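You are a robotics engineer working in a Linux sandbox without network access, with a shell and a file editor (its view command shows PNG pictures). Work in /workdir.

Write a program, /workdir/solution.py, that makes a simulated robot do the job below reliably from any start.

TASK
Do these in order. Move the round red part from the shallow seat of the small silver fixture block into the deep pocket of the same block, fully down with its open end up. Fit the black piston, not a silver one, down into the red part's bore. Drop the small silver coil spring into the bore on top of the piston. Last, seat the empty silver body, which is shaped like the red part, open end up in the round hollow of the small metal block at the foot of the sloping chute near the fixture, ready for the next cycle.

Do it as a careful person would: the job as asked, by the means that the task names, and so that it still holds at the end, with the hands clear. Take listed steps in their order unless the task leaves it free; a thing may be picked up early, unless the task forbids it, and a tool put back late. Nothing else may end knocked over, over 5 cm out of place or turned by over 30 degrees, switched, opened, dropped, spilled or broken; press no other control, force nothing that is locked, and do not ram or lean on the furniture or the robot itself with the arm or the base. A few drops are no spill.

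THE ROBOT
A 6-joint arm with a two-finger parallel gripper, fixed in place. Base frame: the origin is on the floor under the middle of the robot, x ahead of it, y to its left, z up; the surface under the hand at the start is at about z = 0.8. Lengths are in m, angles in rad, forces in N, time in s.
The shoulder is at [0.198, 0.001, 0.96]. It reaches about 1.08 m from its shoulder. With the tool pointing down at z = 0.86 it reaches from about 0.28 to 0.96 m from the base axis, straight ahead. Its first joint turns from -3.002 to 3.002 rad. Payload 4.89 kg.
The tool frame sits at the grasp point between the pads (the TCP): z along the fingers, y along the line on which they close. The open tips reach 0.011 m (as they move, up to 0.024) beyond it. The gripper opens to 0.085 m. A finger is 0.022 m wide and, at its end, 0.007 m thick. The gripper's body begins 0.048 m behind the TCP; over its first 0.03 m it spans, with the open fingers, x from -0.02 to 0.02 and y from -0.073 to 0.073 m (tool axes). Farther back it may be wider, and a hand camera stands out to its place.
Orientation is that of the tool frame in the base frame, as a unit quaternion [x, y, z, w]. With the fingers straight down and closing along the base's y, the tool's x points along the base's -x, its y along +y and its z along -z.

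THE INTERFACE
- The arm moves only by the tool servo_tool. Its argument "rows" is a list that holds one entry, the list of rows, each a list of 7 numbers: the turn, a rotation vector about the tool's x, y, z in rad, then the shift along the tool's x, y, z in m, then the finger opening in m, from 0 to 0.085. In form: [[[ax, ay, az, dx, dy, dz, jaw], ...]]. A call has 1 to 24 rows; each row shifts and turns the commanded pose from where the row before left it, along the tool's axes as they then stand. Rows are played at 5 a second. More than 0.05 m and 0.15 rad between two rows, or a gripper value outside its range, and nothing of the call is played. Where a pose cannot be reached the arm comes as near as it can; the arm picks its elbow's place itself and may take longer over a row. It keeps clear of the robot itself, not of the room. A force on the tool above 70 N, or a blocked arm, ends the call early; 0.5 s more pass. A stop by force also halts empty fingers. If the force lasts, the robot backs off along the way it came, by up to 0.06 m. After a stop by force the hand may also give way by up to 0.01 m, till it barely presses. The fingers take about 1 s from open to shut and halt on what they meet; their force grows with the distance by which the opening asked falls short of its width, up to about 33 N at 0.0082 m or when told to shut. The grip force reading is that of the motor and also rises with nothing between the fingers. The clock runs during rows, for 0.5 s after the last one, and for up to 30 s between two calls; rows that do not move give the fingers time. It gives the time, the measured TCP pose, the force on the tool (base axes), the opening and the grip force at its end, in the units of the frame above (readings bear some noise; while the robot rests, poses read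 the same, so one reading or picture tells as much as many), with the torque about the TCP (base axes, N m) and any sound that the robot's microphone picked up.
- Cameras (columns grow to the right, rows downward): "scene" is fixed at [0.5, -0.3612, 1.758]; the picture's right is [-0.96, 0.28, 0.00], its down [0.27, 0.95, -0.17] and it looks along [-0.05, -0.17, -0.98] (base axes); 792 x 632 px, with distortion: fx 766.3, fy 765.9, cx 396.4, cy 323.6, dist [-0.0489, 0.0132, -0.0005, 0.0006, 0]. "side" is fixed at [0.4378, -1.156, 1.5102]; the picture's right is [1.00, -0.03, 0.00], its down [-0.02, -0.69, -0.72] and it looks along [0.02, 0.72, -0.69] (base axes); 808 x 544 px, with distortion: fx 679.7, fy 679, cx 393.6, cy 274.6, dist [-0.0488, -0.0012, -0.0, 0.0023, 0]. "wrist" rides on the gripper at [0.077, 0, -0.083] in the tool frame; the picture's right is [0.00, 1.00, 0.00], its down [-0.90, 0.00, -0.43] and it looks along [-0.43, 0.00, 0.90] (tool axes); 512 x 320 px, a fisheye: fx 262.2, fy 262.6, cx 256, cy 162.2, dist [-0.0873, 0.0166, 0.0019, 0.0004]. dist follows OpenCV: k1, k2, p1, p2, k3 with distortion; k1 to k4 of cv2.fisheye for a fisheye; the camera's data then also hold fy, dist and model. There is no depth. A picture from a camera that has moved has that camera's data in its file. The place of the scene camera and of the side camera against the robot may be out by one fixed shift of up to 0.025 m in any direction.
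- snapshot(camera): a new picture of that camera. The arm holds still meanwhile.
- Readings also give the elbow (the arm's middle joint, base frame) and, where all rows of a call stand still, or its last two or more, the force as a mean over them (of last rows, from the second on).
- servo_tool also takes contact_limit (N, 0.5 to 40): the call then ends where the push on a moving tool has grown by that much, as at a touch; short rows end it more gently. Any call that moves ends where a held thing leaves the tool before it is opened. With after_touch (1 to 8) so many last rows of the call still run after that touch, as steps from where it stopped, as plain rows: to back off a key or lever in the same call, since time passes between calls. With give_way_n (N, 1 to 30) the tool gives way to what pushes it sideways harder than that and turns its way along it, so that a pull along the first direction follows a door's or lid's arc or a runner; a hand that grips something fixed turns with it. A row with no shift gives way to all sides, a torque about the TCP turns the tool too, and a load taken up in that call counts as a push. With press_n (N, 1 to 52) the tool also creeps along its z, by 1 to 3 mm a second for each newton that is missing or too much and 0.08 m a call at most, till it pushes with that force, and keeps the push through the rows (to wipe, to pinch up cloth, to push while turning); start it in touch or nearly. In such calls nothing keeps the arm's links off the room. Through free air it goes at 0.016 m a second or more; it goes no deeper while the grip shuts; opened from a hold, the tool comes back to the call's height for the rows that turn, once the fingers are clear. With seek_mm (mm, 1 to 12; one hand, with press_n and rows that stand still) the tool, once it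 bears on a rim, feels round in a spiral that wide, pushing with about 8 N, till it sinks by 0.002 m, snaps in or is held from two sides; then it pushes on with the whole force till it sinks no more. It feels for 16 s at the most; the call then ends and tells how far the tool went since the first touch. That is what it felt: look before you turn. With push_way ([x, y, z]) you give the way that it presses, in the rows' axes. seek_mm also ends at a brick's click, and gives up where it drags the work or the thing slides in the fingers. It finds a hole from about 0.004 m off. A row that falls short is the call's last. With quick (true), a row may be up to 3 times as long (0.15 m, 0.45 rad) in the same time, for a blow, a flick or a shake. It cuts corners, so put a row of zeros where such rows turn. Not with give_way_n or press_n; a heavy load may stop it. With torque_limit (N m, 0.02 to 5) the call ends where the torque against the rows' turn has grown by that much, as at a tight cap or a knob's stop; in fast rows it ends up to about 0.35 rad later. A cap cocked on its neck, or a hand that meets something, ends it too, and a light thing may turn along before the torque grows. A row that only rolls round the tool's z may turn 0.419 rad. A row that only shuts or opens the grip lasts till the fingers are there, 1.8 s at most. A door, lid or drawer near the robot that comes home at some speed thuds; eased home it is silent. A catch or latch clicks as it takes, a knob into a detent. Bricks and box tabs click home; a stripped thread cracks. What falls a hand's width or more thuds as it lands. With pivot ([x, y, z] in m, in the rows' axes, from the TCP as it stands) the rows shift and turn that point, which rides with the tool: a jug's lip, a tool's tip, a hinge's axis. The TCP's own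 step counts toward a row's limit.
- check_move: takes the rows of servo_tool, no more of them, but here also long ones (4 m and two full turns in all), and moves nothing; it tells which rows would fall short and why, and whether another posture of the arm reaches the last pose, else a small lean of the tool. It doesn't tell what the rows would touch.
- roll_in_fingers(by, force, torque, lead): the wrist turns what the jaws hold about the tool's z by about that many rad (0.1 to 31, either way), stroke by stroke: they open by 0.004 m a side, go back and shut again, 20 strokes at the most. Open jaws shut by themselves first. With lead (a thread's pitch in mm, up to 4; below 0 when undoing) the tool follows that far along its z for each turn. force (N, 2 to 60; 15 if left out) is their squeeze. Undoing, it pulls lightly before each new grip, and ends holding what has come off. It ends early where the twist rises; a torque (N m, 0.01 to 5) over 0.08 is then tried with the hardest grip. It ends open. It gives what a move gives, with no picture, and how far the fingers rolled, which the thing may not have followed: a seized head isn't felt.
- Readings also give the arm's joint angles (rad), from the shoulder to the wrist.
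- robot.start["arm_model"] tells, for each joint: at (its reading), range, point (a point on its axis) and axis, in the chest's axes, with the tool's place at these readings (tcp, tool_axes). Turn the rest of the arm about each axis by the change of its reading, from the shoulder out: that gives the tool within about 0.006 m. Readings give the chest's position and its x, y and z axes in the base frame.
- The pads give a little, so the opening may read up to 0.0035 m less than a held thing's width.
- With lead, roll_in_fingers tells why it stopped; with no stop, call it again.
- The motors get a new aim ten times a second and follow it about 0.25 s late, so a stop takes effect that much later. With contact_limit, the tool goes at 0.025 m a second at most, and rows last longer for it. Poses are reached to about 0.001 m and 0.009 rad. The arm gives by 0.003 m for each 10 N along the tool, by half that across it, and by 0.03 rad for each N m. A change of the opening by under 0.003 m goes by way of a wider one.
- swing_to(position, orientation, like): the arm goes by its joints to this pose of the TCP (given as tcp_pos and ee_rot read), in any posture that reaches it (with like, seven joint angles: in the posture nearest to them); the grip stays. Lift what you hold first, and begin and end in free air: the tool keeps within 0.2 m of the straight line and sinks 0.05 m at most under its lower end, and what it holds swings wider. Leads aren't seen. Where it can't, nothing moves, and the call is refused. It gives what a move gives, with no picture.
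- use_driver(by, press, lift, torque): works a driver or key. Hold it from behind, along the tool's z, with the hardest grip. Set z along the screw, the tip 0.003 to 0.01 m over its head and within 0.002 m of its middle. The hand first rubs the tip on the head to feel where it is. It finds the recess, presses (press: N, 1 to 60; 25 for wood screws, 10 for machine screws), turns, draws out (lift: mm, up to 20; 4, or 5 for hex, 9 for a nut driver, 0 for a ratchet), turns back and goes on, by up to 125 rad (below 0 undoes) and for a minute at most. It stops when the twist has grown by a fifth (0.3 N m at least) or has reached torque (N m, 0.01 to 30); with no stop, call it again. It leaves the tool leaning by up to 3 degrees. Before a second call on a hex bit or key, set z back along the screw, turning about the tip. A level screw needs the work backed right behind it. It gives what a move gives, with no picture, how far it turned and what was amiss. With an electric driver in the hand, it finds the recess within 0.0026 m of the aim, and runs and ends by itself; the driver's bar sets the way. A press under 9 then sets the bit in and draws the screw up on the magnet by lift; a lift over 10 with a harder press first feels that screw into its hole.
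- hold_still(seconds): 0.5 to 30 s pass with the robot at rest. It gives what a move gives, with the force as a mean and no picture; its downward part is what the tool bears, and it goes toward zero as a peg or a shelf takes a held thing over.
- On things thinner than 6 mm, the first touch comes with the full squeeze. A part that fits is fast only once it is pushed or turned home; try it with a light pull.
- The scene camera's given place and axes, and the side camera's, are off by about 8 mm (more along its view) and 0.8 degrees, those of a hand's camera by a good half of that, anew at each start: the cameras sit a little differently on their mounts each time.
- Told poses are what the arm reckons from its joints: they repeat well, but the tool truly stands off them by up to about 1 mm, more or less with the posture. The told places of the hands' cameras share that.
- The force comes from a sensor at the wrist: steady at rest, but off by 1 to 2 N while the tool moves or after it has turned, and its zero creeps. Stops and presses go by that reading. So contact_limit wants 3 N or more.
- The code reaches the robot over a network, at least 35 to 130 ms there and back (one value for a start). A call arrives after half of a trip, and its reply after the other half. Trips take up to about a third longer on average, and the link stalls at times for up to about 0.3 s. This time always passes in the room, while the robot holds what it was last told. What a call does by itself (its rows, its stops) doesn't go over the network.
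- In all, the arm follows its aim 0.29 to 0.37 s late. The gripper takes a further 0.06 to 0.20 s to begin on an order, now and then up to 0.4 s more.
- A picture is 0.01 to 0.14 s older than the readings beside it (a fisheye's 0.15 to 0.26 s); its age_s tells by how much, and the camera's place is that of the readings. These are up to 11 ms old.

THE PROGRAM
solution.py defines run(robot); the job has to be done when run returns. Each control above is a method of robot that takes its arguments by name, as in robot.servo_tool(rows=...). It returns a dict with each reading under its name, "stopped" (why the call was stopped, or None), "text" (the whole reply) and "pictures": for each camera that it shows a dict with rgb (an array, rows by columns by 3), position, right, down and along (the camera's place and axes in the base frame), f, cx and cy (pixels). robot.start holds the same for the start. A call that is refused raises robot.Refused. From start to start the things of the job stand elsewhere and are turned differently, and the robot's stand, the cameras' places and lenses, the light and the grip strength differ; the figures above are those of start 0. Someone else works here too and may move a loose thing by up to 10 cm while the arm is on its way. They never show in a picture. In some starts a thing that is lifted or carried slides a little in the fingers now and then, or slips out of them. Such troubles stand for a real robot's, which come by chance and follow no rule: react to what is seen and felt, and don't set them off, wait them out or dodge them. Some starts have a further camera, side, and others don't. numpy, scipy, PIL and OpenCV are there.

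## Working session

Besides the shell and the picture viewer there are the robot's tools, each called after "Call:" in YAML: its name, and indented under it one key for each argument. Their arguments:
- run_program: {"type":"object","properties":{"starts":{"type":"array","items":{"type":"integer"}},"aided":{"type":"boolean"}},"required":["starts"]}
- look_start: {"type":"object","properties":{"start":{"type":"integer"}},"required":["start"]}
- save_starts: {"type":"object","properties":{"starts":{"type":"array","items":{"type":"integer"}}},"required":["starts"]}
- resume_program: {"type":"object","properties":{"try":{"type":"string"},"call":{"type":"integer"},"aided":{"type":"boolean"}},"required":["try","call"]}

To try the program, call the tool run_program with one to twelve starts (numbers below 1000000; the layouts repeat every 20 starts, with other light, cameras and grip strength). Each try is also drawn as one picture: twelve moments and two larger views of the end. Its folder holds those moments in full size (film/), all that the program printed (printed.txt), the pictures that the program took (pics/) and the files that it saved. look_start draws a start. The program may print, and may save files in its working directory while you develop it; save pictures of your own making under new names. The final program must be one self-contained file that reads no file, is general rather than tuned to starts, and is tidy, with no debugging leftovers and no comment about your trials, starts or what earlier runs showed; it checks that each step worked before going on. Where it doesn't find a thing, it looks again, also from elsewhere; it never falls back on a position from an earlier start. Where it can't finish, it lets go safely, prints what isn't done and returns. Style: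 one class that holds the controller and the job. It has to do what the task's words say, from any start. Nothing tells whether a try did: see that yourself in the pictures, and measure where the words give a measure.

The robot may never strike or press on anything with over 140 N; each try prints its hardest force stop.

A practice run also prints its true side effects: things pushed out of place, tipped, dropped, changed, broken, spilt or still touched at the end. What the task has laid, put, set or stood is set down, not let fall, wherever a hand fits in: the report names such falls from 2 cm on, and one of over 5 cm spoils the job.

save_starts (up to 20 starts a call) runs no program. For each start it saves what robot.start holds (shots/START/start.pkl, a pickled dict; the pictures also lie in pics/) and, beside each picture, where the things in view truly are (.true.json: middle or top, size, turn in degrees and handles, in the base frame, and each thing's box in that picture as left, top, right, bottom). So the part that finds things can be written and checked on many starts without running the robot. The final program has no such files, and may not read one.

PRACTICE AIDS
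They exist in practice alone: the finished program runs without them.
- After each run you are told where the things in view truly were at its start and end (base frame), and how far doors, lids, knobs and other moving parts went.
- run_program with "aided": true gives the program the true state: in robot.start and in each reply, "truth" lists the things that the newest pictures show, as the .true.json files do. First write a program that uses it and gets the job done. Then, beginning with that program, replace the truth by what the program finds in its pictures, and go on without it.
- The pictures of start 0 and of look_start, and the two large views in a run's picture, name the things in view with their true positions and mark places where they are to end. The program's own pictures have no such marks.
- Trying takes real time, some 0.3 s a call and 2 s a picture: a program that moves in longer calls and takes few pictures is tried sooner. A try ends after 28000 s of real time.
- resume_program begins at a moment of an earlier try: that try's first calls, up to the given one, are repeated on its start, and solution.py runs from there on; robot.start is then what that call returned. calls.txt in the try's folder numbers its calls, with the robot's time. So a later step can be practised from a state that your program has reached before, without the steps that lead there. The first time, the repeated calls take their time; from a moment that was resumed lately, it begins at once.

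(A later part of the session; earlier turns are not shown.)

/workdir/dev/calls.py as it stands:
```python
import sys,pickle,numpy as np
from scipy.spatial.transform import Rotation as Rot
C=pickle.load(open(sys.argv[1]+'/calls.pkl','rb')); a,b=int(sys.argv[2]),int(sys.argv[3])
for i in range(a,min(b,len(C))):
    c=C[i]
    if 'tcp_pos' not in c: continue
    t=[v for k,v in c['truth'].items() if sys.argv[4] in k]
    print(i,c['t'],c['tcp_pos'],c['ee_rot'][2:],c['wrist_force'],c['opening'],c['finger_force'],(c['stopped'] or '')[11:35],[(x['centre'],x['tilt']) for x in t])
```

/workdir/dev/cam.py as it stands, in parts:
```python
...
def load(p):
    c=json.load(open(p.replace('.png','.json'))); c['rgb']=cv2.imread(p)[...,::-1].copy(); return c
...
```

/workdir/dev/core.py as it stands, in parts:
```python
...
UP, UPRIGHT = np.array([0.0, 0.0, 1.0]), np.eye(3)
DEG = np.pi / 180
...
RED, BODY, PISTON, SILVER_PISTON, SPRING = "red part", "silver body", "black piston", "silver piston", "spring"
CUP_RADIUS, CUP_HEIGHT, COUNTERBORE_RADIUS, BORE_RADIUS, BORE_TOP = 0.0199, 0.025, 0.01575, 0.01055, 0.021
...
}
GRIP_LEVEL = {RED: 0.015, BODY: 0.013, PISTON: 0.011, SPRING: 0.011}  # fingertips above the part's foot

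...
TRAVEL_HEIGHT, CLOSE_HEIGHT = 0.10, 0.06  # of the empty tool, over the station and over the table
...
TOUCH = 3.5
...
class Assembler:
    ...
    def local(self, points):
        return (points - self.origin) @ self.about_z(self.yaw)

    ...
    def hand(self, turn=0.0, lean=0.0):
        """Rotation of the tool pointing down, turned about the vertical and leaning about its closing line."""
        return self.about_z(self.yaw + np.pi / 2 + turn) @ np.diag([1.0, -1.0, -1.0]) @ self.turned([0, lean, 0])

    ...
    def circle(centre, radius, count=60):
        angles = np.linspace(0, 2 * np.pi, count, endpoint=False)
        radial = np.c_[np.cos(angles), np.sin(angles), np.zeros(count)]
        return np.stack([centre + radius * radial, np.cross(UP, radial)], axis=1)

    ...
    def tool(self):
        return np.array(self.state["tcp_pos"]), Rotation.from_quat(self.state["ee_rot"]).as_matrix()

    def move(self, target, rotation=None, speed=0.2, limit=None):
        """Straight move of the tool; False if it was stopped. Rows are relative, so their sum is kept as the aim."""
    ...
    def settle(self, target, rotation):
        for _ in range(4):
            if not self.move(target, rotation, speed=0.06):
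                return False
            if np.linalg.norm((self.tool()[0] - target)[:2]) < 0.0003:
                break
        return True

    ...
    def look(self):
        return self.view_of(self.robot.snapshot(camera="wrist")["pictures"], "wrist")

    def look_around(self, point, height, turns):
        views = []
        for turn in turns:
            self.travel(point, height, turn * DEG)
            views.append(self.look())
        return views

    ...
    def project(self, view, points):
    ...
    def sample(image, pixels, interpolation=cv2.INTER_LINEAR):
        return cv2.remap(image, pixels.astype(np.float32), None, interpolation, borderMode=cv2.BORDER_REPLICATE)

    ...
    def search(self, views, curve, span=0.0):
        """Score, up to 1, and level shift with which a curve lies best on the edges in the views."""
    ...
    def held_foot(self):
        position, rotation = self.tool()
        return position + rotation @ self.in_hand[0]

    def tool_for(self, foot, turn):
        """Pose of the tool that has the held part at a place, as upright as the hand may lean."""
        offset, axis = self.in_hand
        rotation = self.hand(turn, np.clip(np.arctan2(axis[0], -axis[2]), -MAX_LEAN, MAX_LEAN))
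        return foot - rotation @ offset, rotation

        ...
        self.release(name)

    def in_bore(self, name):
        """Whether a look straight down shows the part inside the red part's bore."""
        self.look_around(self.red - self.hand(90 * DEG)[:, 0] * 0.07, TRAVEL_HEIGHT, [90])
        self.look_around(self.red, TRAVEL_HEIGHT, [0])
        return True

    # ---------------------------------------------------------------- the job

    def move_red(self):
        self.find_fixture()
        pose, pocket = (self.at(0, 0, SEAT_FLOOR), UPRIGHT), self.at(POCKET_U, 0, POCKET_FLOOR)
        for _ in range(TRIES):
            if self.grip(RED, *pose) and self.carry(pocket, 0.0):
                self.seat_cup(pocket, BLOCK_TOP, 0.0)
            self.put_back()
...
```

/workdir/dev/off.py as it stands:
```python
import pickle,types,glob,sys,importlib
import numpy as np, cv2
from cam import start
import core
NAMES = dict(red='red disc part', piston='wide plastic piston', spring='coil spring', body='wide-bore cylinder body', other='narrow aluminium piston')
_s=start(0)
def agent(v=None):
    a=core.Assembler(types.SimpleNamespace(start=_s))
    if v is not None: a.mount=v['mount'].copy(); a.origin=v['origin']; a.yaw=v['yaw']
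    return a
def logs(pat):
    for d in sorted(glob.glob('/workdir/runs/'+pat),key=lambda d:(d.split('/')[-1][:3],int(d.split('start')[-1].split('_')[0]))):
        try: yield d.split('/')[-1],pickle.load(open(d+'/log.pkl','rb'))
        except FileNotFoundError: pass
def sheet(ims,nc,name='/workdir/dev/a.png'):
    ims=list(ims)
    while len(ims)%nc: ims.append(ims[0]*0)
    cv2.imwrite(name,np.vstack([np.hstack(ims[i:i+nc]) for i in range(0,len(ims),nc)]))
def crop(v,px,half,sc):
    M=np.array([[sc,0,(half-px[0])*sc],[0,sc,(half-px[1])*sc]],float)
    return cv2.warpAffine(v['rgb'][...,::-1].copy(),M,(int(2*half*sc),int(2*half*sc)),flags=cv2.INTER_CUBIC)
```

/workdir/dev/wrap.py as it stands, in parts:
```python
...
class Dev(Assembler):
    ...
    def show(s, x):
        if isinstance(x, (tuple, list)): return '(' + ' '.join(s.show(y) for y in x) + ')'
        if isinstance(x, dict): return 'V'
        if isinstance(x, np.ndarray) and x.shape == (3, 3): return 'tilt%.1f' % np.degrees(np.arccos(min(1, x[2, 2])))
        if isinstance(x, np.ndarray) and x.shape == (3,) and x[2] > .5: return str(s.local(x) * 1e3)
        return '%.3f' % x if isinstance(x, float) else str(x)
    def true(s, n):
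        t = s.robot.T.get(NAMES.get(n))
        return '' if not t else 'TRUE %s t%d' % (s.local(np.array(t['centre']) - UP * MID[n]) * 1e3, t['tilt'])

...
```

Call:
run_program:
  starts: [4,9,11,15,16,17,18,19]
  aided: true

```text
start 4: the program ran to its end; ended at 280 s after 179 calls; force stops 0; side effects: none; picture: runs/008_start4/film.png
truly, at the start (base frame, m): red disc part middle [0.534, -0.753, 0.839], turned -135.0 degrees; deep fixture pocket top [0.568, -0.72, 0.814], turned -135.0 degrees; wide plastic piston middle [0.081, -0.665, 0.809], turned 58.0 degrees; bore of the red disc part top [0.534, -0.753, 0.829], turned -135.0 degrees; coil spring middle [0.241, -0.543, 0.806], turned 48.0 degrees; wide-bore cylinder body middle [0.165, -0.735, 0.812], turned -21.0 degrees; pick-up nest top [0.667, -0.644, 0.83], turned 9.0 degrees
truly, at the end (base frame, m): red disc part middle [0.568, -0.72, 0.826], turned -135.0 degrees; deep fixture pocket top [0.568, -0.72, 0.814], turned -135.0 degrees; wide plastic piston middle [0.567, -0.72, 0.825], turned 68.0 degrees; bore of the red disc part top [0.568, -0.72, 0.816], turned -135.0 degrees; wide-bore cylinder body middle [0.669, -0.644, 0.842], turned 33.0 degrees; pick-up nest top [0.667, -0.644, 0.83], turned 9.0 degrees; narrow aluminium piston middle [0.34, -0.54, 0.809], turned -135.0 degrees; upper coils middle [0.568, -0.721, 0.833], slid to 0.0 (shut 0.0, open 0.008); clamp knob middle [0.806, -0.601, 0.818], turned to 0.0 degrees (shut 0.0, open 180.0)
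truly, parts that move: upper coils slides from 0 (shut) to 8 (open) mm: 0 at the start, 0 to 0 on the way, 0 at the end; spring feeder slide slides from 0 (shut) to 66 (open) mm: 0 at the start, 0 to 0 on the way, 0 at the end; clamp knob turns from 0 (shut) to 180 (open) degrees: 0 at the start, 0 to 0 on the way, 0 at the end; slotted stop bar slides from 0 (shut) to 40 (open) mm: 0 at the start, 0 to 0 on the way, 0 at the end; height probe slides from 0 (shut) to 64 (open) mm: 0 at the start, 0 to 0 on the way, 0 at the end

start 9: the program ran to its end; ended at 265 s after 175 calls; force stops 0; side effects: none; picture: runs/008_start9/film.png
truly, at the start (base frame, m): red disc part middle [0.57, -0.647, 0.839], turned -135.0 degrees; deep fixture pocket top [0.604, -0.614, 0.814], turned -135.0 degrees; wide plastic piston middle [0.322, -0.538, 0.809], turned 12.0 degrees; bore of the red disc part top [0.57, -0.647, 0.829], turned -135.0 degrees; coil spring middle [0.581, -0.303, 0.806], turned -98.0 degrees; wide-bore cylinder body middle [0.248, -0.407, 0.812], turned -40.0 degrees; pick-up nest top [0.703, -0.538, 0.83], turned 9.0 degrees; narrow aluminium piston middle [0.54, -0.328, 0.809], turned -135.0 degrees
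truly, at the end (base frame, m): red disc part middle [0.603, -0.614, 0.826], turned -134.0 degrees; deep fixture pocket top [0.604, -0.614, 0.814], turned -135.0 degrees; wide plastic piston middle [0.602, -0.615, 0.825], turned 17.0 degrees; bore of the red disc part top [0.603, -0.614, 0.816], turned -134.0 degrees; coil spring middle [0.604, -0.615, 0.825], turned -102.0 degrees; wide-bore cylinder body middle [0.704, -0.539, 0.842], turned 18.0 degrees; pick-up nest top [0.703, -0.538, 0.83], turned 9.0 degrees; narrow aluminium piston middle [0.54, -0.328, 0.809], turned -135.0 degrees; upper coils middle [0.604, -0.615, 0.833], slid to 0.0 (shut 0.0, open 0.008); clamp knob middle [0.842, -0.495, 0.818], turned to 0.0 degrees (shut 0.0, open 180.0)
truly, parts that move: upper coils slides from 0 (shut) to 8 (open) mm: 0 at the start, 0 to 0 on the way, 0 at the end; spring feeder slide slides from 0 (shut) to 66 (open) mm: 0 at the start, 0 to 0 on the way, 0 at the end; clamp knob turns from 0 (shut) to 180 (open) degrees: 0 at the start, 0 to 0 on the way, 0 at the end; slotted stop bar slides from 0 (shut) to 40 (open) mm: 0 at the start, 0 to 0 on the way, 0 at the end; cap pusher slides from 0 (shut) to 83 (open) mm: 0 at the start, 0 to 0 on the way, 0 at the end; height probe slides from 0 (shut) to 64 (open) mm: 0 at the start, 0 to 0 on the way, 0 at the end

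start 11: the program ran to its end; ended at 274 s after 168 calls; force stops 0; side effects: none; picture: runs/008_start11/film.png
truly, at the start (base frame, m): red disc part middle [0.57, -0.718, 0.839], turned -135.0 degrees; deep fixture pocket top [0.604, -0.685, 0.814], turned -135.0 degrees; wide plastic piston middle [0.44, -0.542, 0.809], turned 166.0 degrees; bore of the red disc part top [0.57, -0.718, 0.829], turned -135.0 degrees; coil spring middle [0.242, -0.573, 0.806], turned 110.0 degrees; wide-bore cylinder body middle [0.142, -0.754, 0.812], turned 8.0 degrees; pick-up nest top [0.703, -0.609, 0.83], turned 9.0 degrees; narrow aluminium piston middle [0.443, -0.436, 0.809], turned -135.0 degrees; upper coils middle [0.242, -0.573, 0.814], slid to 0.0 (shut 0.0, open 0.008)
truly, at the end (base frame, m): red disc part middle [0.603, -0.685, 0.826], turned -135.0 degrees; deep fixture pocket top [0.604, -0.685, 0.814], turned -135.0 degrees; wide plastic piston middle [0.602, -0.685, 0.825], turned 171.0 degrees; bore of the red disc part top [0.603, -0.685, 0.816], turned -135.0 degrees; coil spring middle [0.603, -0.685, 0.825], turned 109.0 degrees; wide-bore cylinder body middle [0.704, -0.61, 0.842], turned 62.0 degrees; pick-up nest top [0.703, -0.609, 0.83], turned 9.0 degrees; narrow aluminium piston middle [0.443, -0.436, 0.809], turned -135.0 degrees; upper coils middle [0.603, -0.685, 0.833], slid to 0.0 (shut 0.0, open 0.008); clamp knob middle [0.842, -0.566, 0.818], turned to 0.0 degrees (shut 0.0, open 180.0)
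truly, parts that move: upper coils slides from 0 (shut) to 8 (open) mm: 0 at the start, 0 to 0.1 on the way, 0 at the end; spring feeder slide slides from 0 (shut) to 66 (open) mm: 0 at the start, 0 to 0 on the way, 0 at the end; clamp knob turns from 0 (shut) to 180 (open) degrees: 0 at the start, 0 to 0 on the way, 0 at the end; slotted stop bar slides from 0 (shut) to 40 (open) mm: 0 at the start, 0 to 0 on the way, 0 at the end; cap pusher slides from 0 (shut) to 83 (open) mm: 0 at the start, 0 to 0 on the way, 0 at the end; height probe slides from 0 (shut) to 64 (open) mm: 0 at the start, 0 to 0 on the way, 0 at the end

start 15: the program ran to its end; ended at 302 s after 195 calls; force stops 0; side effects: none; picture: runs/008_start15/film.png
truly, at the start (base frame, m): red disc part middle [0.499, -0.647, 0.839], turned -135.0 degrees; deep fixture pocket top [0.533, -0.614, 0.814], turned -135.0 degrees; wide plastic piston middle [0.37, -0.46, 0.809], turned -87.0 degrees; bore of the red disc part top [0.499, -0.647, 0.829], turned -135.0 degrees; coil spring middle [0.468, -0.368, 0.806], turned 75.0 degrees; wide-bore cylinder body middle [0.107, -0.531, 0.812], turned -23.0 degrees; pick-up nest top [0.632, -0.538, 0.83], turned 9.0 degrees; upper coils middle [0.468, -0.368, 0.814], slid to 0.0 (shut 0.0, open 0.008); narrow aluminium piston middle [0.465, -0.323, 0.809], turned -135.0 degrees
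truly, at the end (base frame, m): red disc part middle [0.533, -0.614, 0.826], turned -134.0 degrees; deep fixture pocket top [0.533, -0.614, 0.814], turned -135.0 degrees; wide plastic piston middle [0.533, -0.613, 0.825], turned -75.0 degrees; bore of the red disc part top [0.533, -0.614, 0.816], turned -134.0 degrees; coil spring middle [0.533, -0.614, 0.825], turned 80.0 degrees; wide-bore cylinder body middle [0.633, -0.538, 0.842], turned 31.0 degrees; pick-up nest top [0.632, -0.538, 0.83], turned 9.0 degrees; narrow aluminium piston middle [0.465, -0.323, 0.809], turned -135.0 degrees; upper coils middle [0.533, -0.614, 0.833], slid to 0.0 (shut 0.0, open 0.008); clamp knob middle [0.771, -0.495, 0.818], turned to 0.0 degrees (shut 0.0, open 180.0)
truly, parts that move: upper coils slides from 0 (shut) to 8 (open) mm: 0 at the start, 0 to 0.1 on the way, 0 at the end; spring feeder slide slides from 0 (shut) to 66 (open) mm: 0 at the start, 0 to 0 on the way, 0 at the end; clamp knob turns from 0 (shut) to 180 (open) degrees: 0 at the start, 0 to 0 on the way, 0 at the end; slotted stop bar slides from 0 (shut) to 40 (open) mm: 0 at the start, 0 to 0 on the way, 0 at the end; height probe slides from 0 (shut) to 64 (open) mm: 0 at the start, 0 to 0 on the way, 0 at the end

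start 16: the program ran to its end; ended at 265 s after 171 calls; force stops 0; side effects: none; picture: runs/008_start16/film.png
truly, at the start (base frame, m): red disc part middle [0.534, -0.612, 0.839], turned -135.0 degrees; deep fixture pocket top [0.568, -0.579, 0.814], turned -135.0 degrees; wide plastic piston middle [0.414, -0.399, 0.809], turned -166.0 degrees; bore of the red disc part top [0.534, -0.612, 0.829], turned -135.0 degrees; coil spring middle [0.191, -0.447, 0.806], turned -2.0 degrees; wide-bore cylinder body middle [0.159, -0.383, 0.812], turned 13.0 degrees; pick-up nest top [0.667, -0.503, 0.83], turned 9.0 degrees; narrow aluminium piston middle [0.41, -0.328, 0.809], turned -135.0 degrees; height probe middle [0.941, -0.276, 0.897], slid to 0.0 (shut 0.0, open 0.064); clamp knob middle [0.806, -0.46, 0.818], turned to 0.0 degrees (shut 0.0, open 180.0)
truly, at the end (base frame, m): red disc part middle [0.568, -0.579, 0.826], turned -135.0 degrees; deep fixture pocket top [0.568, -0.579, 0.814], turned -135.0 degrees; wide plastic piston middle [0.568, -0.578, 0.825], turned -161.0 degrees; bore of the red disc part top [0.568, -0.579, 0.816], turned -135.0 degrees; coil spring middle [0.569, -0.579, 0.825], turned -3.0 degrees; wide-bore cylinder body middle [0.669, -0.503, 0.842], turned 67.0 degrees; pick-up nest top [0.667, -0.503, 0.83], turned 9.0 degrees; narrow aluminium piston middle [0.41, -0.328, 0.809], turned -135.0 degrees; upper coils middle [0.569, -0.579, 0.833], slid to 0.0 (shut 0.0, open 0.008); clamp knob middle [0.806, -0.46, 0.818], turned to 0.0 degrees (shut 0.0, open 180.0)
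truly, parts that move: height probe slides from 0 (shut) to 64 (open) mm: 0 at the start, 0 to 0 on the way, 0 at the end; clamp knob turns from 0 (shut) to 180 (open) degrees: 0 at the start, 0 to 0 on the way, 0 at the end; upper coils slides from 0 (shut) to 8 (open) mm: 0 at the start, 0 to 0 on the way, 0 at the end; spring feeder slide slides from 0 (shut) to 66 (open) mm: 0 at the start, 0 to 0 on the way, 0 at the end; slotted stop bar slides from 0 (shut) to 40 (open) mm: 0 at the start, 0 to 0 on the way, 0 at the end

start 17: the program ran to its end; ended at 257 s after 159 calls; force stops 0; side effects: none; picture: runs/008_start17/film.png
truly, at the start (base frame, m): red disc part middle [0.534, -0.683, 0.839], turned -135.0 degrees; deep fixture pocket top [0.568, -0.649, 0.814], turned -135.0 degrees; wide plastic piston middle [0.383, -0.346, 0.809], turned -164.0 degrees; bore of the red disc part top [0.534, -0.683, 0.829], turned -135.0 degrees; coil spring middle [0.29, -0.559, 0.806], turned 97.0 degrees; wide-bore cylinder body middle [0.303, -0.636, 0.812], turned -130.0 degrees; pick-up nest top [0.667, -0.574, 0.83], turned 9.0 degrees; narrow aluminium piston middle [0.39, -0.419, 0.809], turned -135.0 degrees; upper coils middle [0.29, -0.559, 0.814], slid to 0.0 (shut 0.0, open 0.008)
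truly, at the end (base frame, m): red disc part middle [0.568, -0.649, 0.826], turned -135.0 degrees; deep fixture pocket top [0.568, -0.649, 0.814], turned -135.0 degrees; wide plastic piston middle [0.567, -0.649, 0.825], turned -153.0 degrees; bore of the red disc part top [0.568, -0.649, 0.816], turned -135.0 degrees; coil spring middle [0.566, -0.649, 0.825], turned 102.0 degrees; wide-bore cylinder body middle [0.668, -0.573, 0.842], turned -76.0 degrees; pick-up nest top [0.667, -0.574, 0.83], turned 9.0 degrees; narrow aluminium piston middle [0.39, -0.419, 0.809], turned -135.0 degrees; upper coils middle [0.566, -0.649, 0.833], slid to 0.0 (shut 0.0, open 0.008); clamp knob middle [0.806, -0.53, 0.818], turned to 0.0 degrees (shut 0.0, open 180.0)
truly, parts that move: upper coils slides from 0 (shut) to 8 (open) mm: 0 at the start, 0 to 0.1 on the way, 0 at the end; spring feeder slide slides from 0 (shut) to 66 (open) mm: 0 at the start, 0 to 0 on the way, 0 at the end; clamp knob turns from 0 (shut) to 180 (open) degrees: 0 at the start, 0 to 0 on the way, 0 at the end; slotted stop bar slides from 0 (shut) to 40 (open) mm: 0 at the start, 0 to 0 on the way, 0 at the end; height probe slides from 0 (shut) to 64 (open) mm: 0 at the start, 0 to 0 on the way, 0 at the end; cap pusher slides from 0 (shut) to 83 (open) mm: 0 at the start, 0 to 0 on the way, 0 at the end

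start 18: the program ran to its end; ended at 300 s after 182 calls; force stops 0; side effects: none; picture: runs/008_start18/film.png
truly, at the start (base frame, m): red disc part middle [0.534, -0.753, 0.839], turned -135.0 degrees; deep fixture pocket top [0.568, -0.72, 0.814], turned -135.0 degrees; wide plastic piston middle [0.474, -0.426, 0.809], turned 154.0 degrees; bore of the red disc part top [0.534, -0.753, 0.829], turned -135.0 degrees; coil spring middle [0.327, -0.448, 0.806], turned -160.0 degrees; wide-bore cylinder body middle [0.141, -0.672, 0.812], turned 74.0 degrees; pick-up nest top [0.667, -0.644, 0.83], turned 9.0 degrees; upper coils middle [0.327, -0.448, 0.814], slid to 0.0 (shut 0.0, open 0.008)
truly, at the end (base frame, m): red disc part middle [0.568, -0.721, 0.826], turned -135.0 degrees; deep fixture pocket top [0.568, -0.72, 0.814], turned -135.0 degrees; wide plastic piston middle [0.568, -0.721, 0.825], turned 155.0 degrees; bore of the red disc part top [0.568, -0.721, 0.816], turned -135.0 degrees; coil spring middle [0.567, -0.721, 0.825], turned -160.0 degrees; wide-bore cylinder body middle [0.669, -0.644, 0.842], turned 128.0 degrees; pick-up nest top [0.667, -0.644, 0.83], turned 9.0 degrees; narrow aluminium piston middle [0.534, -0.463, 0.809], turned -135.0 degrees; upper coils middle [0.567, -0.721, 0.833], slid to 0.0 (shut 0.0, open 0.008); clamp knob middle [0.806, -0.601, 0.818], turned to 0.0 degrees (shut 0.0, open 180.0)
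truly, parts that move: upper coils slides from 0 (shut) to 8 (open) mm: 0 at the start, 0 to 0 on the way, 0 at the end; spring feeder slide slides from 0 (shut) to 66 (open) mm: 0 at the start, 0 to 0 on the way, 0 at the end; clamp knob turns from 0 (shut) to 180 (open) degrees: 0 at the start, 0 to 0 on the way, 0 at the end; slotted stop bar slides from 0 (shut) to 40 (open) mm: 0 at the start, 0 to 0 on the way, 0 at the end; height probe slides from 0 (shut) to 64 (open) mm: 0 at the start, 0 to 0 on the way, 0 at the end

start 19: the program ran to its end; ended at 278 s after 178 calls; force stops 0; side effects: none; picture: runs/008_start19/film.png
truly, at the start (base frame, m): red disc part middle [0.57, -0.647, 0.839], turned -135.0 degrees; deep fixture pocket top [0.604, -0.614, 0.814], turned -135.0 degrees; wide plastic piston middle [0.257, -0.346, 0.809], turned 89.0 degrees; bore of the red disc part top [0.57, -0.647, 0.829], turned -135.0 degrees; coil spring middle [0.371, -0.539, 0.806], turned -111.0 degrees; wide-bore cylinder body middle [0.17, -0.594, 0.812], turned 162.0 degrees; pick-up nest top [0.703, -0.538, 0.83], turned 9.0 degrees; narrow aluminium piston middle [0.441, -0.228, 0.809], turned -135.0 degrees
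truly, at the end (base frame, m): red disc part middle [0.604, -0.613, 0.826], turned -135.0 degrees; deep fixture pocket top [0.604, -0.614, 0.814], turned -135.0 degrees; wide plastic piston middle [0.604, -0.613, 0.825], turned 74.0 degrees; bore of the red disc part top [0.604, -0.613, 0.816], turned -135.0 degrees; coil spring middle [0.604, -0.615, 0.825], turned -108.0 degrees; wide-bore cylinder body middle [0.704, -0.538, 0.842], turned -144.0 degrees; pick-up nest top [0.703, -0.538, 0.83], turned 9.0 degrees; narrow aluminium piston middle [0.441, -0.228, 0.809], turned -135.0 degrees; upper coils middle [0.604, -0.615, 0.833], slid to 0.0 (shut 0.0, open 0.008); clamp knob middle [0.842, -0.495, 0.818], turned to 0.0 degrees (shut 0.0, open 180.0)
truly, parts that move: upper coils slides from 0 (shut) to 8 (open) mm: 0 at the start, 0 to 0 on the way, 0 at the end; spring feeder slide slides from 0 (shut) to 66 (open) mm: 0 at the start, 0 to 0 on the way, 0 at the end; clamp knob turns from 0 (shut) to 180 (open) degrees: 0 at the start, 0 to 0 on the way, 0 at the end; slotted stop bar slides from 0 (shut) to 40 (open) mm: 0 at the start, 0 to 0 on the way, 0 at the end; height probe slides from 0 (shut) to 64 (open) mm: 0 at the start, 0 to 0 on the way, 0 at the end
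```

```bash
cd /workdir; cat > dev/ev.py <<'E'
import sys,re,numpy as np
for d in sys.argv[1:]:
    L=[l.strip() for l in open(d+'/printed.txt') if l.strip()]
    print('==',d[5:],L[-1] if L else '', 'rej',sum(l.startswith('examine') and 'None' in l for l in L))
    for l in L:
        w=l.split()[0]; show=False
        V=[np.array(x.split(),float) for x in re.findall(r'\[([-\d. e]+)\]',l)]
        if w in('!!','Stopped:','Not','Traceback','>>') or 'False' in l or w=='put_back': show=True
        if w=='lower_into':
            n=int(re.search(r'touches (\d+)',l)[1]); show|=n>(1 if 'red' in l or 'body' in l else 0)
        if w in('find','grip','carry','check_cup_in_hand','lower_into','find_red') and 'TRUE' in l and len(V)>1:
            show|=abs(V[-1]-V[-2]+[0,0,.5]).max()>1.7 or int(l.split(' t')[-1])>2
        if w=='examine' and 'None' in l and 'spring' not in l: show=True
        if w=='fit_spring': show|=0<float(re.search(r'\((\S+)',l)[1])<.9
        if w=='fit_cup': show|=float(re.search(r'\((\S+)',l)[1])<.6 or float(re.search(r'tilt([\d.]+)',l)[1])>2.5
        if show: print('  ',re.sub(r' +',' ',l)[:150])
E
python dev/ev.py runs/008*
```

```text
== 008_start11 END t 273.7 cpu 15 calls 169 views 38 rej 0
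== 008_start15 END t 301.8 cpu 14 calls 196 views 36 rej 0
   lower_into black piston #108 v16 -> True touches 6 foot [47.3 -0.2 28.8] TRUE [47.3 -0.3 28.5] t0
== 008_start16 END t 265.1 cpu 16 calls 172 views 40 rej 1
   grip red part #27 v7 -> True foot [ 0.1 -0. 27. ] open 0.0400 TRUE [ 0.4 -0.3 28.7] t0
   lower_into red part #32 v8 -> True touches 1 foot [47.5 -0. 15. ] TRUE [47.8 0.3 16.7] t0
   grip black piston #62 v16 -> True foot [ 65.9 236. 0. ] open 0.0080 TRUE [ 65.6 235.8 1.7] t0
   carry black piston #66 v16 -> True foot [47. 0.4 56.8] open 0.0080 TRUE [47.8 0.3 58.7] t0
   carry spring #106 v26 -> True foot [47.8 0.5 58.7] open 0.0160 TRUE [48.5 -0.4 60.2] t0
   lower_into spring #111 v26 -> True touches 0 foot [47.4 -0.2 29.1] TRUE [47.8 -1.1 31.2] t0
   carry silver body #150 v36 -> True foot [170.9 -16.4 58.2] open 0.0400 TRUE [170.8 -16.7 59.7] t1
   check_cup_in_hand silver body #151 v37 -> None foot [170.9 -16.4 58.2] open 0.0400 TRUE [170.8 -16.7 59.7] t1
   lower_into silver body #156 v37 -> True touches 1 foot [172.8 -18.8 29.2] TRUE [172.9 -18.9 30.7] t1
== 008_start17 END t 257.1 cpu 15 calls 160 views 37 rej 0
== 008_start18 END t 299.6 cpu 17 calls 183 views 45 rej 2
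== 008_start19 END t 277.9 cpu 16 calls 179 views 41 rej 1
   examine black piston #59 v17 -> None TRUE [-88.5 382.4 -0.1] t0
   fit_cup silver body #158 v38 -> (0.658 [172.8 -17.7 56.1] tilt2.9) TRUE [171.3 -16.7 57.9] t1
== 008_start4 END t 280.3 cpu 16 calls 180 views 41 rej 1
== 008_start9 END t 265.5 cpu 17 calls 176 views 40 rej 1
   fit_cup #133 v32 -> (0.040 [-36.3 404.8 35.2] tilt62.8)
   examine silver body #133 v32 -> None TRUE [-149.3 420. -0.5] t0
   fit_cup silver body #155 v37 -> (0.654 [172.3 -17.2 56.9] tilt2.9) TRUE [172. -16. 57.5] t1
```

```bash
cd /workdir; grep -h calibrate runs/008*/printed.txt; python dev/calls.py runs/008_start16 20 23 red; python dev/calls.py runs/008_start17 20 23 red; grep -E "find_red|piston" runs/008_start15/printed.txt | head -5; cd dev; cat > t.py <<'E'
from off import *
np.set_printoptions(precision=1,suppress=True,linewidth=200)
n,L=next(logs('008_start15')); a=agent(L[-1])
C=pickle.load(open('../runs/008_start15/calls.pkl','rb'))
from scipy.spatial.transform import Rotation as R
for i in range(60,109):
    c=C[i]
    if 'tcp_pos' in c and (i<76 or 'contact_limit' in c['args']): print(i,a.local(np.array(c['tcp_pos']))*1e3,R.from_matrix(a.hand().T@R.from_quat(c['ee_rot']).as_matrix()).as_rotvec()*1e3,np.array(c['wrist_force']),np.sum(c['args']['rows'][0],0)[:6]*1e3,bool(c['stopped']))
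ims=[]
for n,L in logs('00[78]*'):
    for v in L:
        if 'in_bore' in v['tag']:
            a=agent(v); ims.append(crop(v,a.project(v,v['red']+[0,0,.022]),45,2.2))
sheet(ims,8)
E
python t.py
```

```text
 calibrate  #23 v7 -> True [ 570.3 -718.4  800.1] 44.87 [-0.  -0.3 10.8 -6.1 -5.4 11.1] 
 calibrate  #23 v7 -> True [ 499.4 -647.3  800. ] 45.02 [ 1.2 -1.3 -0.6 -8.1 -3.8  9.2] 
 calibrate  #23 v7 -> True [ 534.5 -612.   798.8] 45.05 [ -2.4   1.5   1.7  -4.7   1.  -10.3] 
 calibrate  #23 v7 -> True [ 534.7 -682.8  800.2] 44.96 [-3.7 -2.4  5.4 -4.   0.4 -0.3] 
 calibrate  #23 v7 -> True [ 534.4 -753.5  799.9] 45.07 [ 1.4  2.1 -4.4 -0.6 -1.3  1. ] 
 calibrate  #23 v7 -> True [ 570.1 -647.5  799.6] 45.06 [-1.7  3.2 12.9 -0.8 -5.1 -2.3] 
 calibrate  #23 v7 -> True [ 534.8 -753.9  800.9] 45.06 [-6.9  0.7  5.8 -4.8  7.9 -8.9] 
 calibrate  #23 v7 -> True [ 569.5 -647.6  800. ] 44.69 [ -3.7   3.4  -9.5 -15.9   5.1   1.9] 
20 27.8 [0.5348, -0.6129, 0.8897] [0.0, 0.0] [0.7, -0.4, -0.4] 0.0288 0.1  [([0.534, -0.612, 0.839], 0)]
21 30.9 [0.5346, -0.6121, 0.8743] [0.0, -0.001] [0.5, -0.6, 0.3] 0.0288 0.1 row 13: the force on the [([0.534, -0.612, 0.839], 0)]
22 32.0 [0.5346, -0.6119, 0.9002] [0.0, 0.0] [0.5, -0.3, -0.7] 0.0288 0.0  [([0.534, -0.612, 0.839], 0)]
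20 29.3 [0.5349, -0.6832, 0.8897] [0.001, -0.001] [0.0, -1.5, -1.3] 0.0292 0.2  [([0.534, -0.683, 0.839], 0)]
21 32.4 [0.5345, -0.6827, 0.8757] [0.001, -0.001] [-0.3, -0.2, 0.6] 0.0292 0.3 row 13: the force on the [([0.534, -0.683, 0.839], 0)]
22 33.5 [0.5346, -0.6829, 0.8996] [0.001, 0.0] [0.5, 0.1, -0.9] 0.0292 0.1  [([0.534, -0.683, 0.839], 0)]
 find_red  #50 v12 -> ([47.6  0.6 13.5] tilt0.1)  TRUE [48.   0.4 13.5] t0
  examine black piston #61 v16 -> ([ 41.  223.8   0. ] tilt0.0 0.000)  TRUE [ 41.1 223.9  -0.5] t0
 find black piston #61 v16 -> ([ 41.  223.8   0. ] tilt0.0 0.000)  TRUE [ 41.1 223.9  -0.5] t0
 grip black piston #68 v16 -> True foot [ 41.2 223.8   0. ] open 0.0078 TRUE [ 41.1 223.9   0.5] t0
 carry black piston #72 v16 -> True foot [48.2  0.4 57.7] open 0.0078 TRUE [48.   0.4 57.5] t0
60 [ 40.4 223.5  60.1] [0.  0.  3.5] [ 0.5  0.  -0.6] [  0.    0.  786.   -0.1   0.    0. ] False
62 [ 40.3 223.4  60.2] [0.  0.  0.9] [ 0.  -0.4 -0.5] [ 0.  0. -1.  0.  0.  0.] False
63 [ 41.2 224.2  55.3] [0.  0.  0.9] [ 0.1  0.  -0.2] [0.  0.  0.  0.1 0.6 4.9] False
64 [ 41.2 224.2  55.3] [0.  0.  0.9] [-0.2 -0.2  0.2] [ 0.   0.   0.  -0.2 -0.1  0. ] False
65 [ 41.2 224.2  55.3] [0.  0.  0.9] [-0.1 -0.1  0. ] [ 0.   0.   0.  -0.1 -0.1  0.1] False
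66 [ 41.2 223.2  55.1] [0.  0.  0.9] [-0.3  0.2 -0.2] [ 0.   0.   0.  -0.2 -0.1  0. ] False
67 [ 41.2 224.   35.6] [0.  0.  0.9] [ 0.  -0.2 -0.4] [ 0.   0.   0.   0.3 -0.1 20. ] False
68 [ 41.2 224.   35.6] [0.  0.  0.9] [ 0.5 -0.5  0.2] [0. 0. 0. 0. 0. 0.] False
69 [ 41.4 224.1  70.5] [0.  0.  0.9] [ 0.5 -0.5  0. ] [  0.   0.   0.   0.   0. -35.] False
70 [ 46.8 230.5  70. ] [0.  0.  0.9] [ 0.8 -0.5  0.1] [ 0.   0.  -1.   6.3  6.5 -0.3] False
71 [ 47.9 230.2  94.1] [0.  0.  0.9] [0.3 0.3 0. ] [  0.    0.    0.   -0.1   0.3 -23.2] False
72 [48.2  0.6 93.3] [0.  0.  0.9] [ 0.4 -0.1  0.3] [   0.     0.     0.  -229.5   -0.1    0.2] False
73 [47.1  0.4 77.5] [0.  0.  0.9] [ 0.4 -0.1 -0.1] [ 0.   0.   0.   0.1 -0.2 15.9] False
74 [48.1  0.4 77.6] [0.  0.  0.9] [ 0.8  0.1 -0.1] [ 0.   0.   0.   0.1  0.2 -0.1] False
75 [48.   0.4 77.6] [0.  0.  0.9] [0.5 0.  0. ] [ 0.   0.   0.   0.2 -0.2  0. ] False
77 [47.2  0.5 70.3] [0.  0.  0.9] [0.  0.2 0.2] [ 0.   0.   0.  -0.3  0.2 13. ] True
83 [47.   1.7 70.7] [0.  0.  0.9] [-0.2  0.4  1. ] [ 0.   0.   0.   0.  -0.2 13. ] True
89 [47.5 -0.3 70.8] [0.  0.  2.7] [ 0.4 -0.4  0.4] [ 0.   0.   0.  -0.2 -0.1 13. ] True
95 [47.4  2.8 70.8] [ 0.   0.  -5.4] [0.  0.3 1. ] [ 0.   0.   0.  -0.2  0.  13. ] True
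98 [47.4 -1.2 70.8] [ 0.   0.  -5.4] [ 0.3 -0.1 -0.4] [ 0.   0.   0.   0.1  0.1 12.9] True
102 [48.3  0.8 70.6] [0.  0.  2.7] [ 0.5 -0.5  0.7] [ 0.   0.   0.  -0.1 -0.1 13. ] True
108 [47.3  0.  64.4] [0.  0.  2.7] [ 0.  -0.8  0.4] [ 0.   0.   0.   0.2 -0.1 13. ] False
```

View /workdir/dev/a.png

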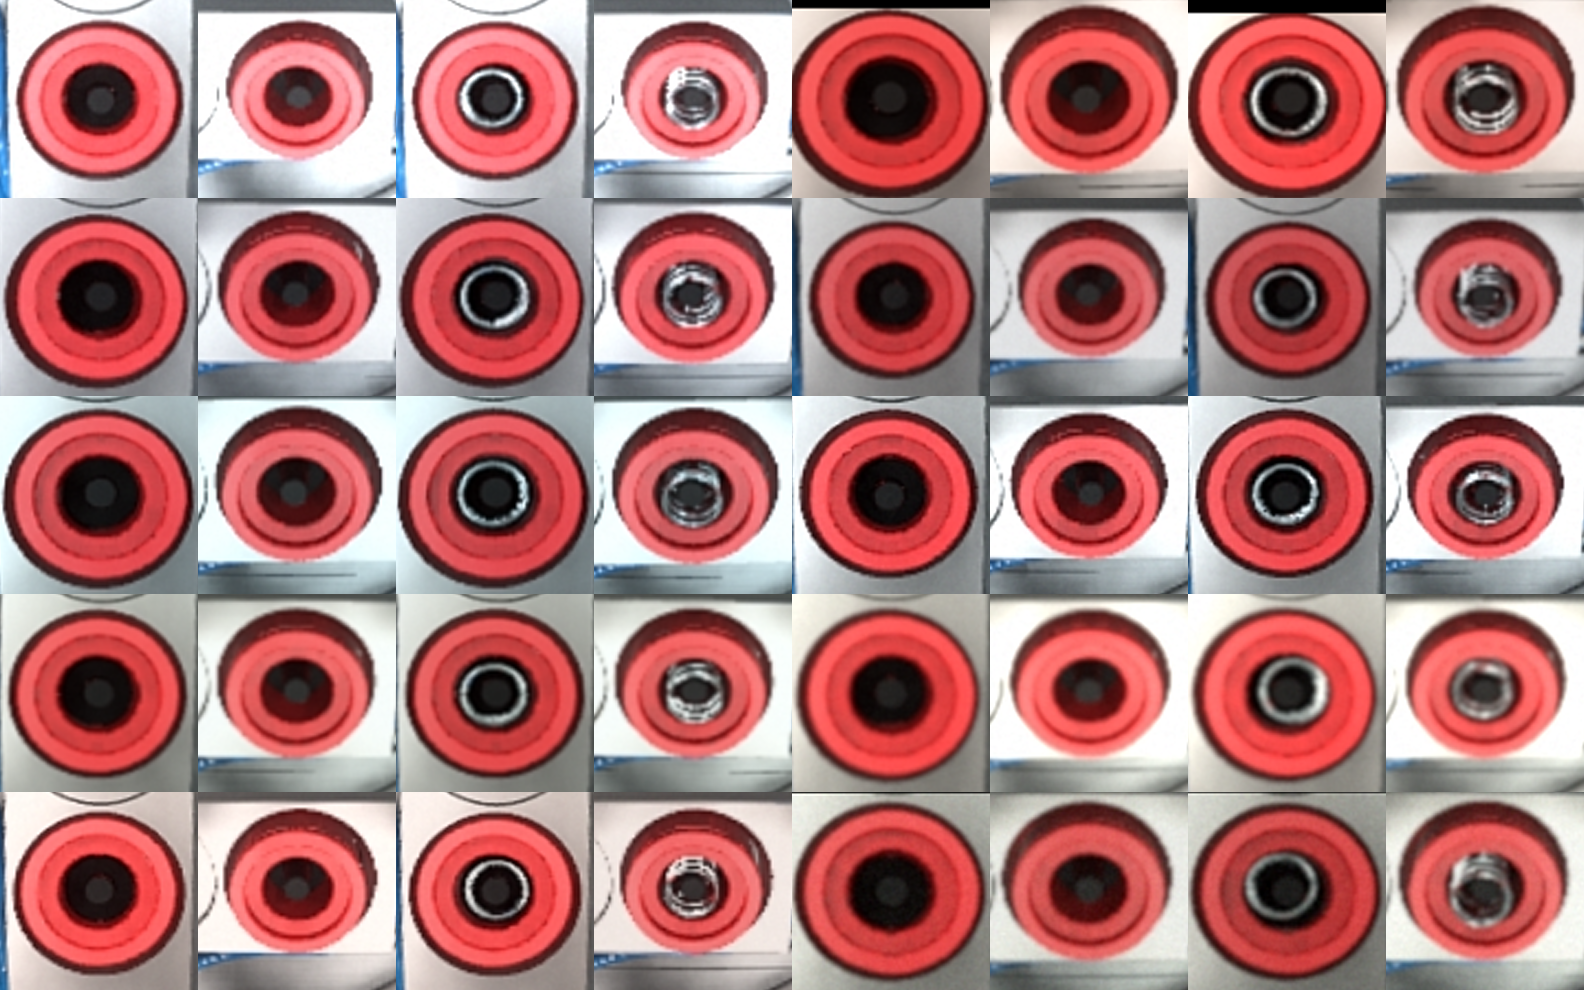

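```bash
cd /workdir; grep LOST runs/00[345]*/printed.txt | cut -c1-150; cd dev; python - <<'E'
s=open('core.py').read()
i=s.index('    def in_bore'); j=s.index('    # ---------------------------------------------------------------- the job')
s=s[:i]+'''    def bore_colours(self, view):
        """Red and silver pixels on rings of 1 to 19 mm around the red part's axis, as (rings, angles) masks."""
        rings = np.array([self.circle(self.red + UP * CUP_HEIGHT, 0.001 * radius)[:, 0] for radius in range(1, 20)])
        r, g, b = np.moveaxis(self.sample(view["rgb"].astype(np.float32), self.project(view, rings)), -1, 0)
        redness = r - (g + b) / 2
        red = redness > 0.22 * np.median(redness[-3:])
        return red, ~red & (g > 0.27 * np.median(r[-3:]))

    def in_bore(self, name):
        """Whether the part shows inside the bore from above, with nothing standing out of it from aslant."""
        above, = self.look_around(self.red - self.hand(90 * DEG)[:, 0] * 0.065, TRAVEL_HEIGHT, [90])
        aslant, = self.look_around(self.red, TRAVEL_HEIGHT, [0])
        red, silver = self.bore_colours(above)
        clear = min(red[12:].mean(), self.bore_colours(aslant)[0][13:].mean()) > 0.95
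        coil = silver[3:11].any(axis=0).mean() > 0.5
        return clear and red[:8].mean() < 0.3 and coil == (name == SPRING)

'''+s[j:]
s=s.replace("RED: 0.015, BODY","RED: 0.017, BODY")
open('core.py','w').write(s)
E
cat > t.py <<'E'
from off import *
for n,L in logs('00[78]*'):
    V=[v for v in L if 'in_bore' in v['tag']]; a=agent(V[0]); a.red=V[0]['red']; o=[]
    for A,B in zip(V[::2],V[1::2]):
        r,s=a.bore_colours(A); o+=[r[12:].mean(),a.bore_colours(B)[0][13:].mean(),r[:8].mean(),s[3:11].any(0).mean()]
    E=[v for v in L if 'find_red' in v['tag']]
    print(n,np.round(o,2),np.round([a.bore_colours(v)[0][:8].mean() for v in E],2))
E
python t.py
cat > x1.py <<'E'
def lower_into(self, place, mouth, turn, slack):
    if self.held != PISTON: return Assembler.lower_into(self, place, mouth, turn, slack)
    for off in ((1,0),(0,-1.2),(-2,1),(3,0),(-3.5,-1)):
        position, rotation = self.tool_for(place + self.hand(turn)[:, :2] @ off * .001, turn)
        above = position + UP * (mouth - self.local(place)[2] + 0.007)
        self.settle(above, rotation); self.move(position, speed=0.005, limit=TOUCH)
        t=self.state['t']; f0=self.show(self.held_foot())
        self.state = self.robot.servo_tool(rows=[[[0.0]*6+[self.jaw]]*5], press_n=5, seek_mm=5)
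        self.aim_pos, self.aim_rot = self.tool()
        self.look()
        print('>>', off, f0, self.show(self.held_foot()), self.true(PISTON), round(self.state['t']-t,1), self.state['wrist_force'], self.state['opening'], self.state['stopped'], self.state['text'].split('\n')[0][:200])
        self.move(self.aim_pos + UP*.02, speed=.02); self.look(); print('>>   up', self.show(self.held_foot()), self.true(PISTON))
    return Assembler.lower_into(self, place, mouth, turn, slack)
Dev.lower_into = lower_into
E
cat > build.sh <<'E'
#!/bin/bash
cd /workdir/dev
python - "$@" <<'P'
import sys
open('../solution.py','w').write(open('core.py').read()+open('wrap.py').read().replace('#EXTRA',''.join(open(f).read() for f in sys.argv[1:])))
P
E
chmod +x build.sh; ./build.sh x1.py
```

```text
runs/004_start1/printed.txt:LOST spring [-0.062  0.227  0.006] 0 from [-0.092  0.233  0.006] hand [0.037 0.24  0.15 ]
runs/004_start1/printed.txt:LOST spring [0.019 0.235 0.006] 0 from [-0.062  0.227  0.006] hand [0.047 0.24  0.15 ]
runs/004_start2/printed.txt:LOST piston [0.043 0.179 0.008] 0 from [0.282 0.233 0.008] hand [0.048 0.083 0.15 ]
runs/004_start2/printed.txt:LOST piston [0.049 0.243 0.008] 0 from [0.043 0.179 0.008] hand [0.047 0.226 0.15 ]
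runs/004_start2/printed.txt:LOST body [0.021 0.284 0.011] 0 from [-0.253  0.343  0.011] hand [0.095 0.259 0.15 ]
runs/005_start11/printed.txt:LOST spring [-0.12   0.318  0.008] 90 from [-0.13   0.335  0.006] hand [-0.129  0.335  0.15 ]
runs/005_start12/printed.txt:LOST spring [0.066 0.238 0.007] 0 from [0.17  0.221 0.007] hand [0.048 0.241 0.15 ]
runs/005_start14/printed.txt:LOST piston [-0.169  0.253  0.009] 0 from [-0.239  0.269  0.009] hand [-0.07   0.253  0.15 ]
007_start6 [1.   1.   0.06 0.   1.   1.   0.02 1.  ] [1. 1. 1. 1.]
007_start10 [1.   1.   0.03 0.   1.   1.   0.   1.  ] [1. 1. 1. 1.]
008_start4 [1.   1.   0.04 0.   1.   1.   0.   1.  ] [1. 1. 1. 1.]
008_start9 [1.   1.   0.04 0.   1.   1.   0.   1.  ] [1. 1. 1. 1.]
008_start11 [1. 1. 0. 0. 1. 1. 0. 1.] [1. 1. 1. 1.]
008_start15 [1.   1.   0.03 0.   1.   1.   0.   1.  ] [1. 1. 1. 1.]
008_start16 [1.   1.   0.04 0.   1.   1.   0.   1.  ] [1. 1. 1. 1.]
008_start17 [1.   1.   0.05 0.   1.   1.   0.01 1.  ] [1. 1. 1. 1.]
008_start18 [1.   1.   0.05 0.   1.   1.   0.   1.  ] [1. 1. 1. 1.]
008_start19 [1. 1. 0. 0. 1. 1. 0. 1.] [1. 1. 1. 1.]
```

Call:
run_program:
  starts: [1,7]
  aided: true

```text
start 1: the program ran to its end; ended at 422 s after 260 calls; force stops 0; side effects: none; picture: runs/009_start1/film.png
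truly, at the start (base frame, m): red disc part middle [0.57, -0.718, 0.839], turned -135.0 degrees; deep fixture pocket top [0.604, -0.685, 0.814], turned -135.0 degrees; wide plastic piston middle [0.38, -0.5, 0.809], turned 25.0 degrees; bore of the red disc part top [0.57, -0.718, 0.829], turned -135.0 degrees; coil spring middle [0.341, -0.619, 0.806], turned -32.0 degrees; wide-bore cylinder body middle [0.213, -0.503, 0.812], turned -35.0 degrees; pick-up nest top [0.703, -0.609, 0.83], turned 9.0 degrees; upper coils middle [0.341, -0.619, 0.814], slid to 0.0 (shut 0.0, open 0.008); spring feeder slide middle [0.457, -0.844, 0.826], slid to 0.0 (shut 0.0, open 0.066); narrow aluminium piston middle [0.47, -0.329, 0.809], turned -135.0 degrees
truly, at the end (base frame, m): red disc part middle [0.604, -0.684, 0.826], turned -133.0 degrees; deep fixture pocket top [0.604, -0.685, 0.814], turned -135.0 degrees; wide plastic piston middle [0.604, -0.684, 0.825], turned 27.0 degrees; bore of the red disc part top [0.604, -0.684, 0.816], turned -133.0 degrees; coil spring middle [0.603, -0.685, 0.825], turned -35.0 degrees; wide-bore cylinder body middle [0.704, -0.61, 0.842], turned 20.0 degrees; pick-up nest top [0.703, -0.609, 0.83], turned 9.0 degrees; narrow aluminium piston middle [0.47, -0.329, 0.809], turned -135.0 degrees; upper coils middle [0.603, -0.685, 0.833], slid to 0.0 (shut 0.0, open 0.008); clamp knob middle [0.842, -0.566, 0.818], turned to 0.0 degrees (shut 0.0, open 180.0)
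truly, parts that move: upper coils slides from 0 (shut) to 8 (open) mm: 0 at the start, 0 to 0.1 on the way, 0 at the end; spring feeder slide slides from 0 (shut) to 66 (open) mm: 0 at the start, 0 to 0 on the way, 0 at the end; clamp knob turns from 0 (shut) to 180 (open) degrees: 0 at the start, 0 to 0 on the way, 0 at the end; slotted stop bar slides from 0 (shut) to 40 (open) mm: 0 at the start, 0 to 0 on the way, 0 at the end; height probe slides from 0 (shut) to 64 (open) mm: 0 at the start, 0 to 0 on the way, 0 at the end

start 7: the program ran to its end; ended at 370 s after 226 calls; force stops 0; side effects: none; picture: runs/009_start7/film.png
truly, at the start (base frame, m): red disc part middle [0.534, -0.683, 0.839], turned -135.0 degrees; deep fixture pocket top [0.568, -0.649, 0.814], turned -135.0 degrees; wide plastic piston middle [0.455, -0.204, 0.809], turned 150.0 degrees; bore of the red disc part top [0.534, -0.683, 0.829], turned -135.0 degrees; coil spring middle [0.278, -0.575, 0.806], turned 101.0 degrees; wide-bore cylinder body middle [0.11, -0.687, 0.812], turned 120.0 degrees; pick-up nest top [0.667, -0.574, 0.83], turned 9.0 degrees; upper coils middle [0.278, -0.575, 0.814], slid to 0.0 (shut 0.0, open 0.008); narrow aluminium piston middle [0.442, -0.3, 0.809], turned -135.0 degrees
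truly, at the end (base frame, m): red disc part middle [0.569, -0.649, 0.826], turned -130.0 degrees; deep fixture pocket top [0.568, -0.649, 0.814], turned -135.0 degrees; wide plastic piston middle [0.569, -0.648, 0.825], turned 132.0 degrees; bore of the red disc part top [0.569, -0.649, 0.816], turned -130.0 degrees; wide-bore cylinder body middle [0.668, -0.574, 0.842], turned -179.0 degrees; pick-up nest top [0.667, -0.574, 0.83], turned 9.0 degrees; narrow aluminium piston middle [0.442, -0.3, 0.809], turned -135.0 degrees; upper coils middle [0.567, -0.65, 0.833], slid to 0.0 (shut 0.0, open 0.008); clamp knob middle [0.806, -0.53, 0.818], turned to 0.0 degrees (shut 0.0, open 180.0)
truly, parts that move: upper coils slides from 0 (shut) to 8 (open) mm: 0 at the start, 0 to 0 on the way, 0 at the end; spring feeder slide slides from 0 (shut) to 66 (open) mm: 0 at the start, 0 to 0 on the way, 0 at the end; clamp knob turns from 0 (shut) to 180 (open) degrees: 0 at the start, 0 to 0 on the way, 0 at the end; slotted stop bar slides from 0 (shut) to 40 (open) mm: 0 at the start, 0 to 0 on the way, 0 at the end; height probe slides from 0 (shut) to 64 (open) mm: 0 at the start, 0 to 0 on the way, 0 at the end
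```

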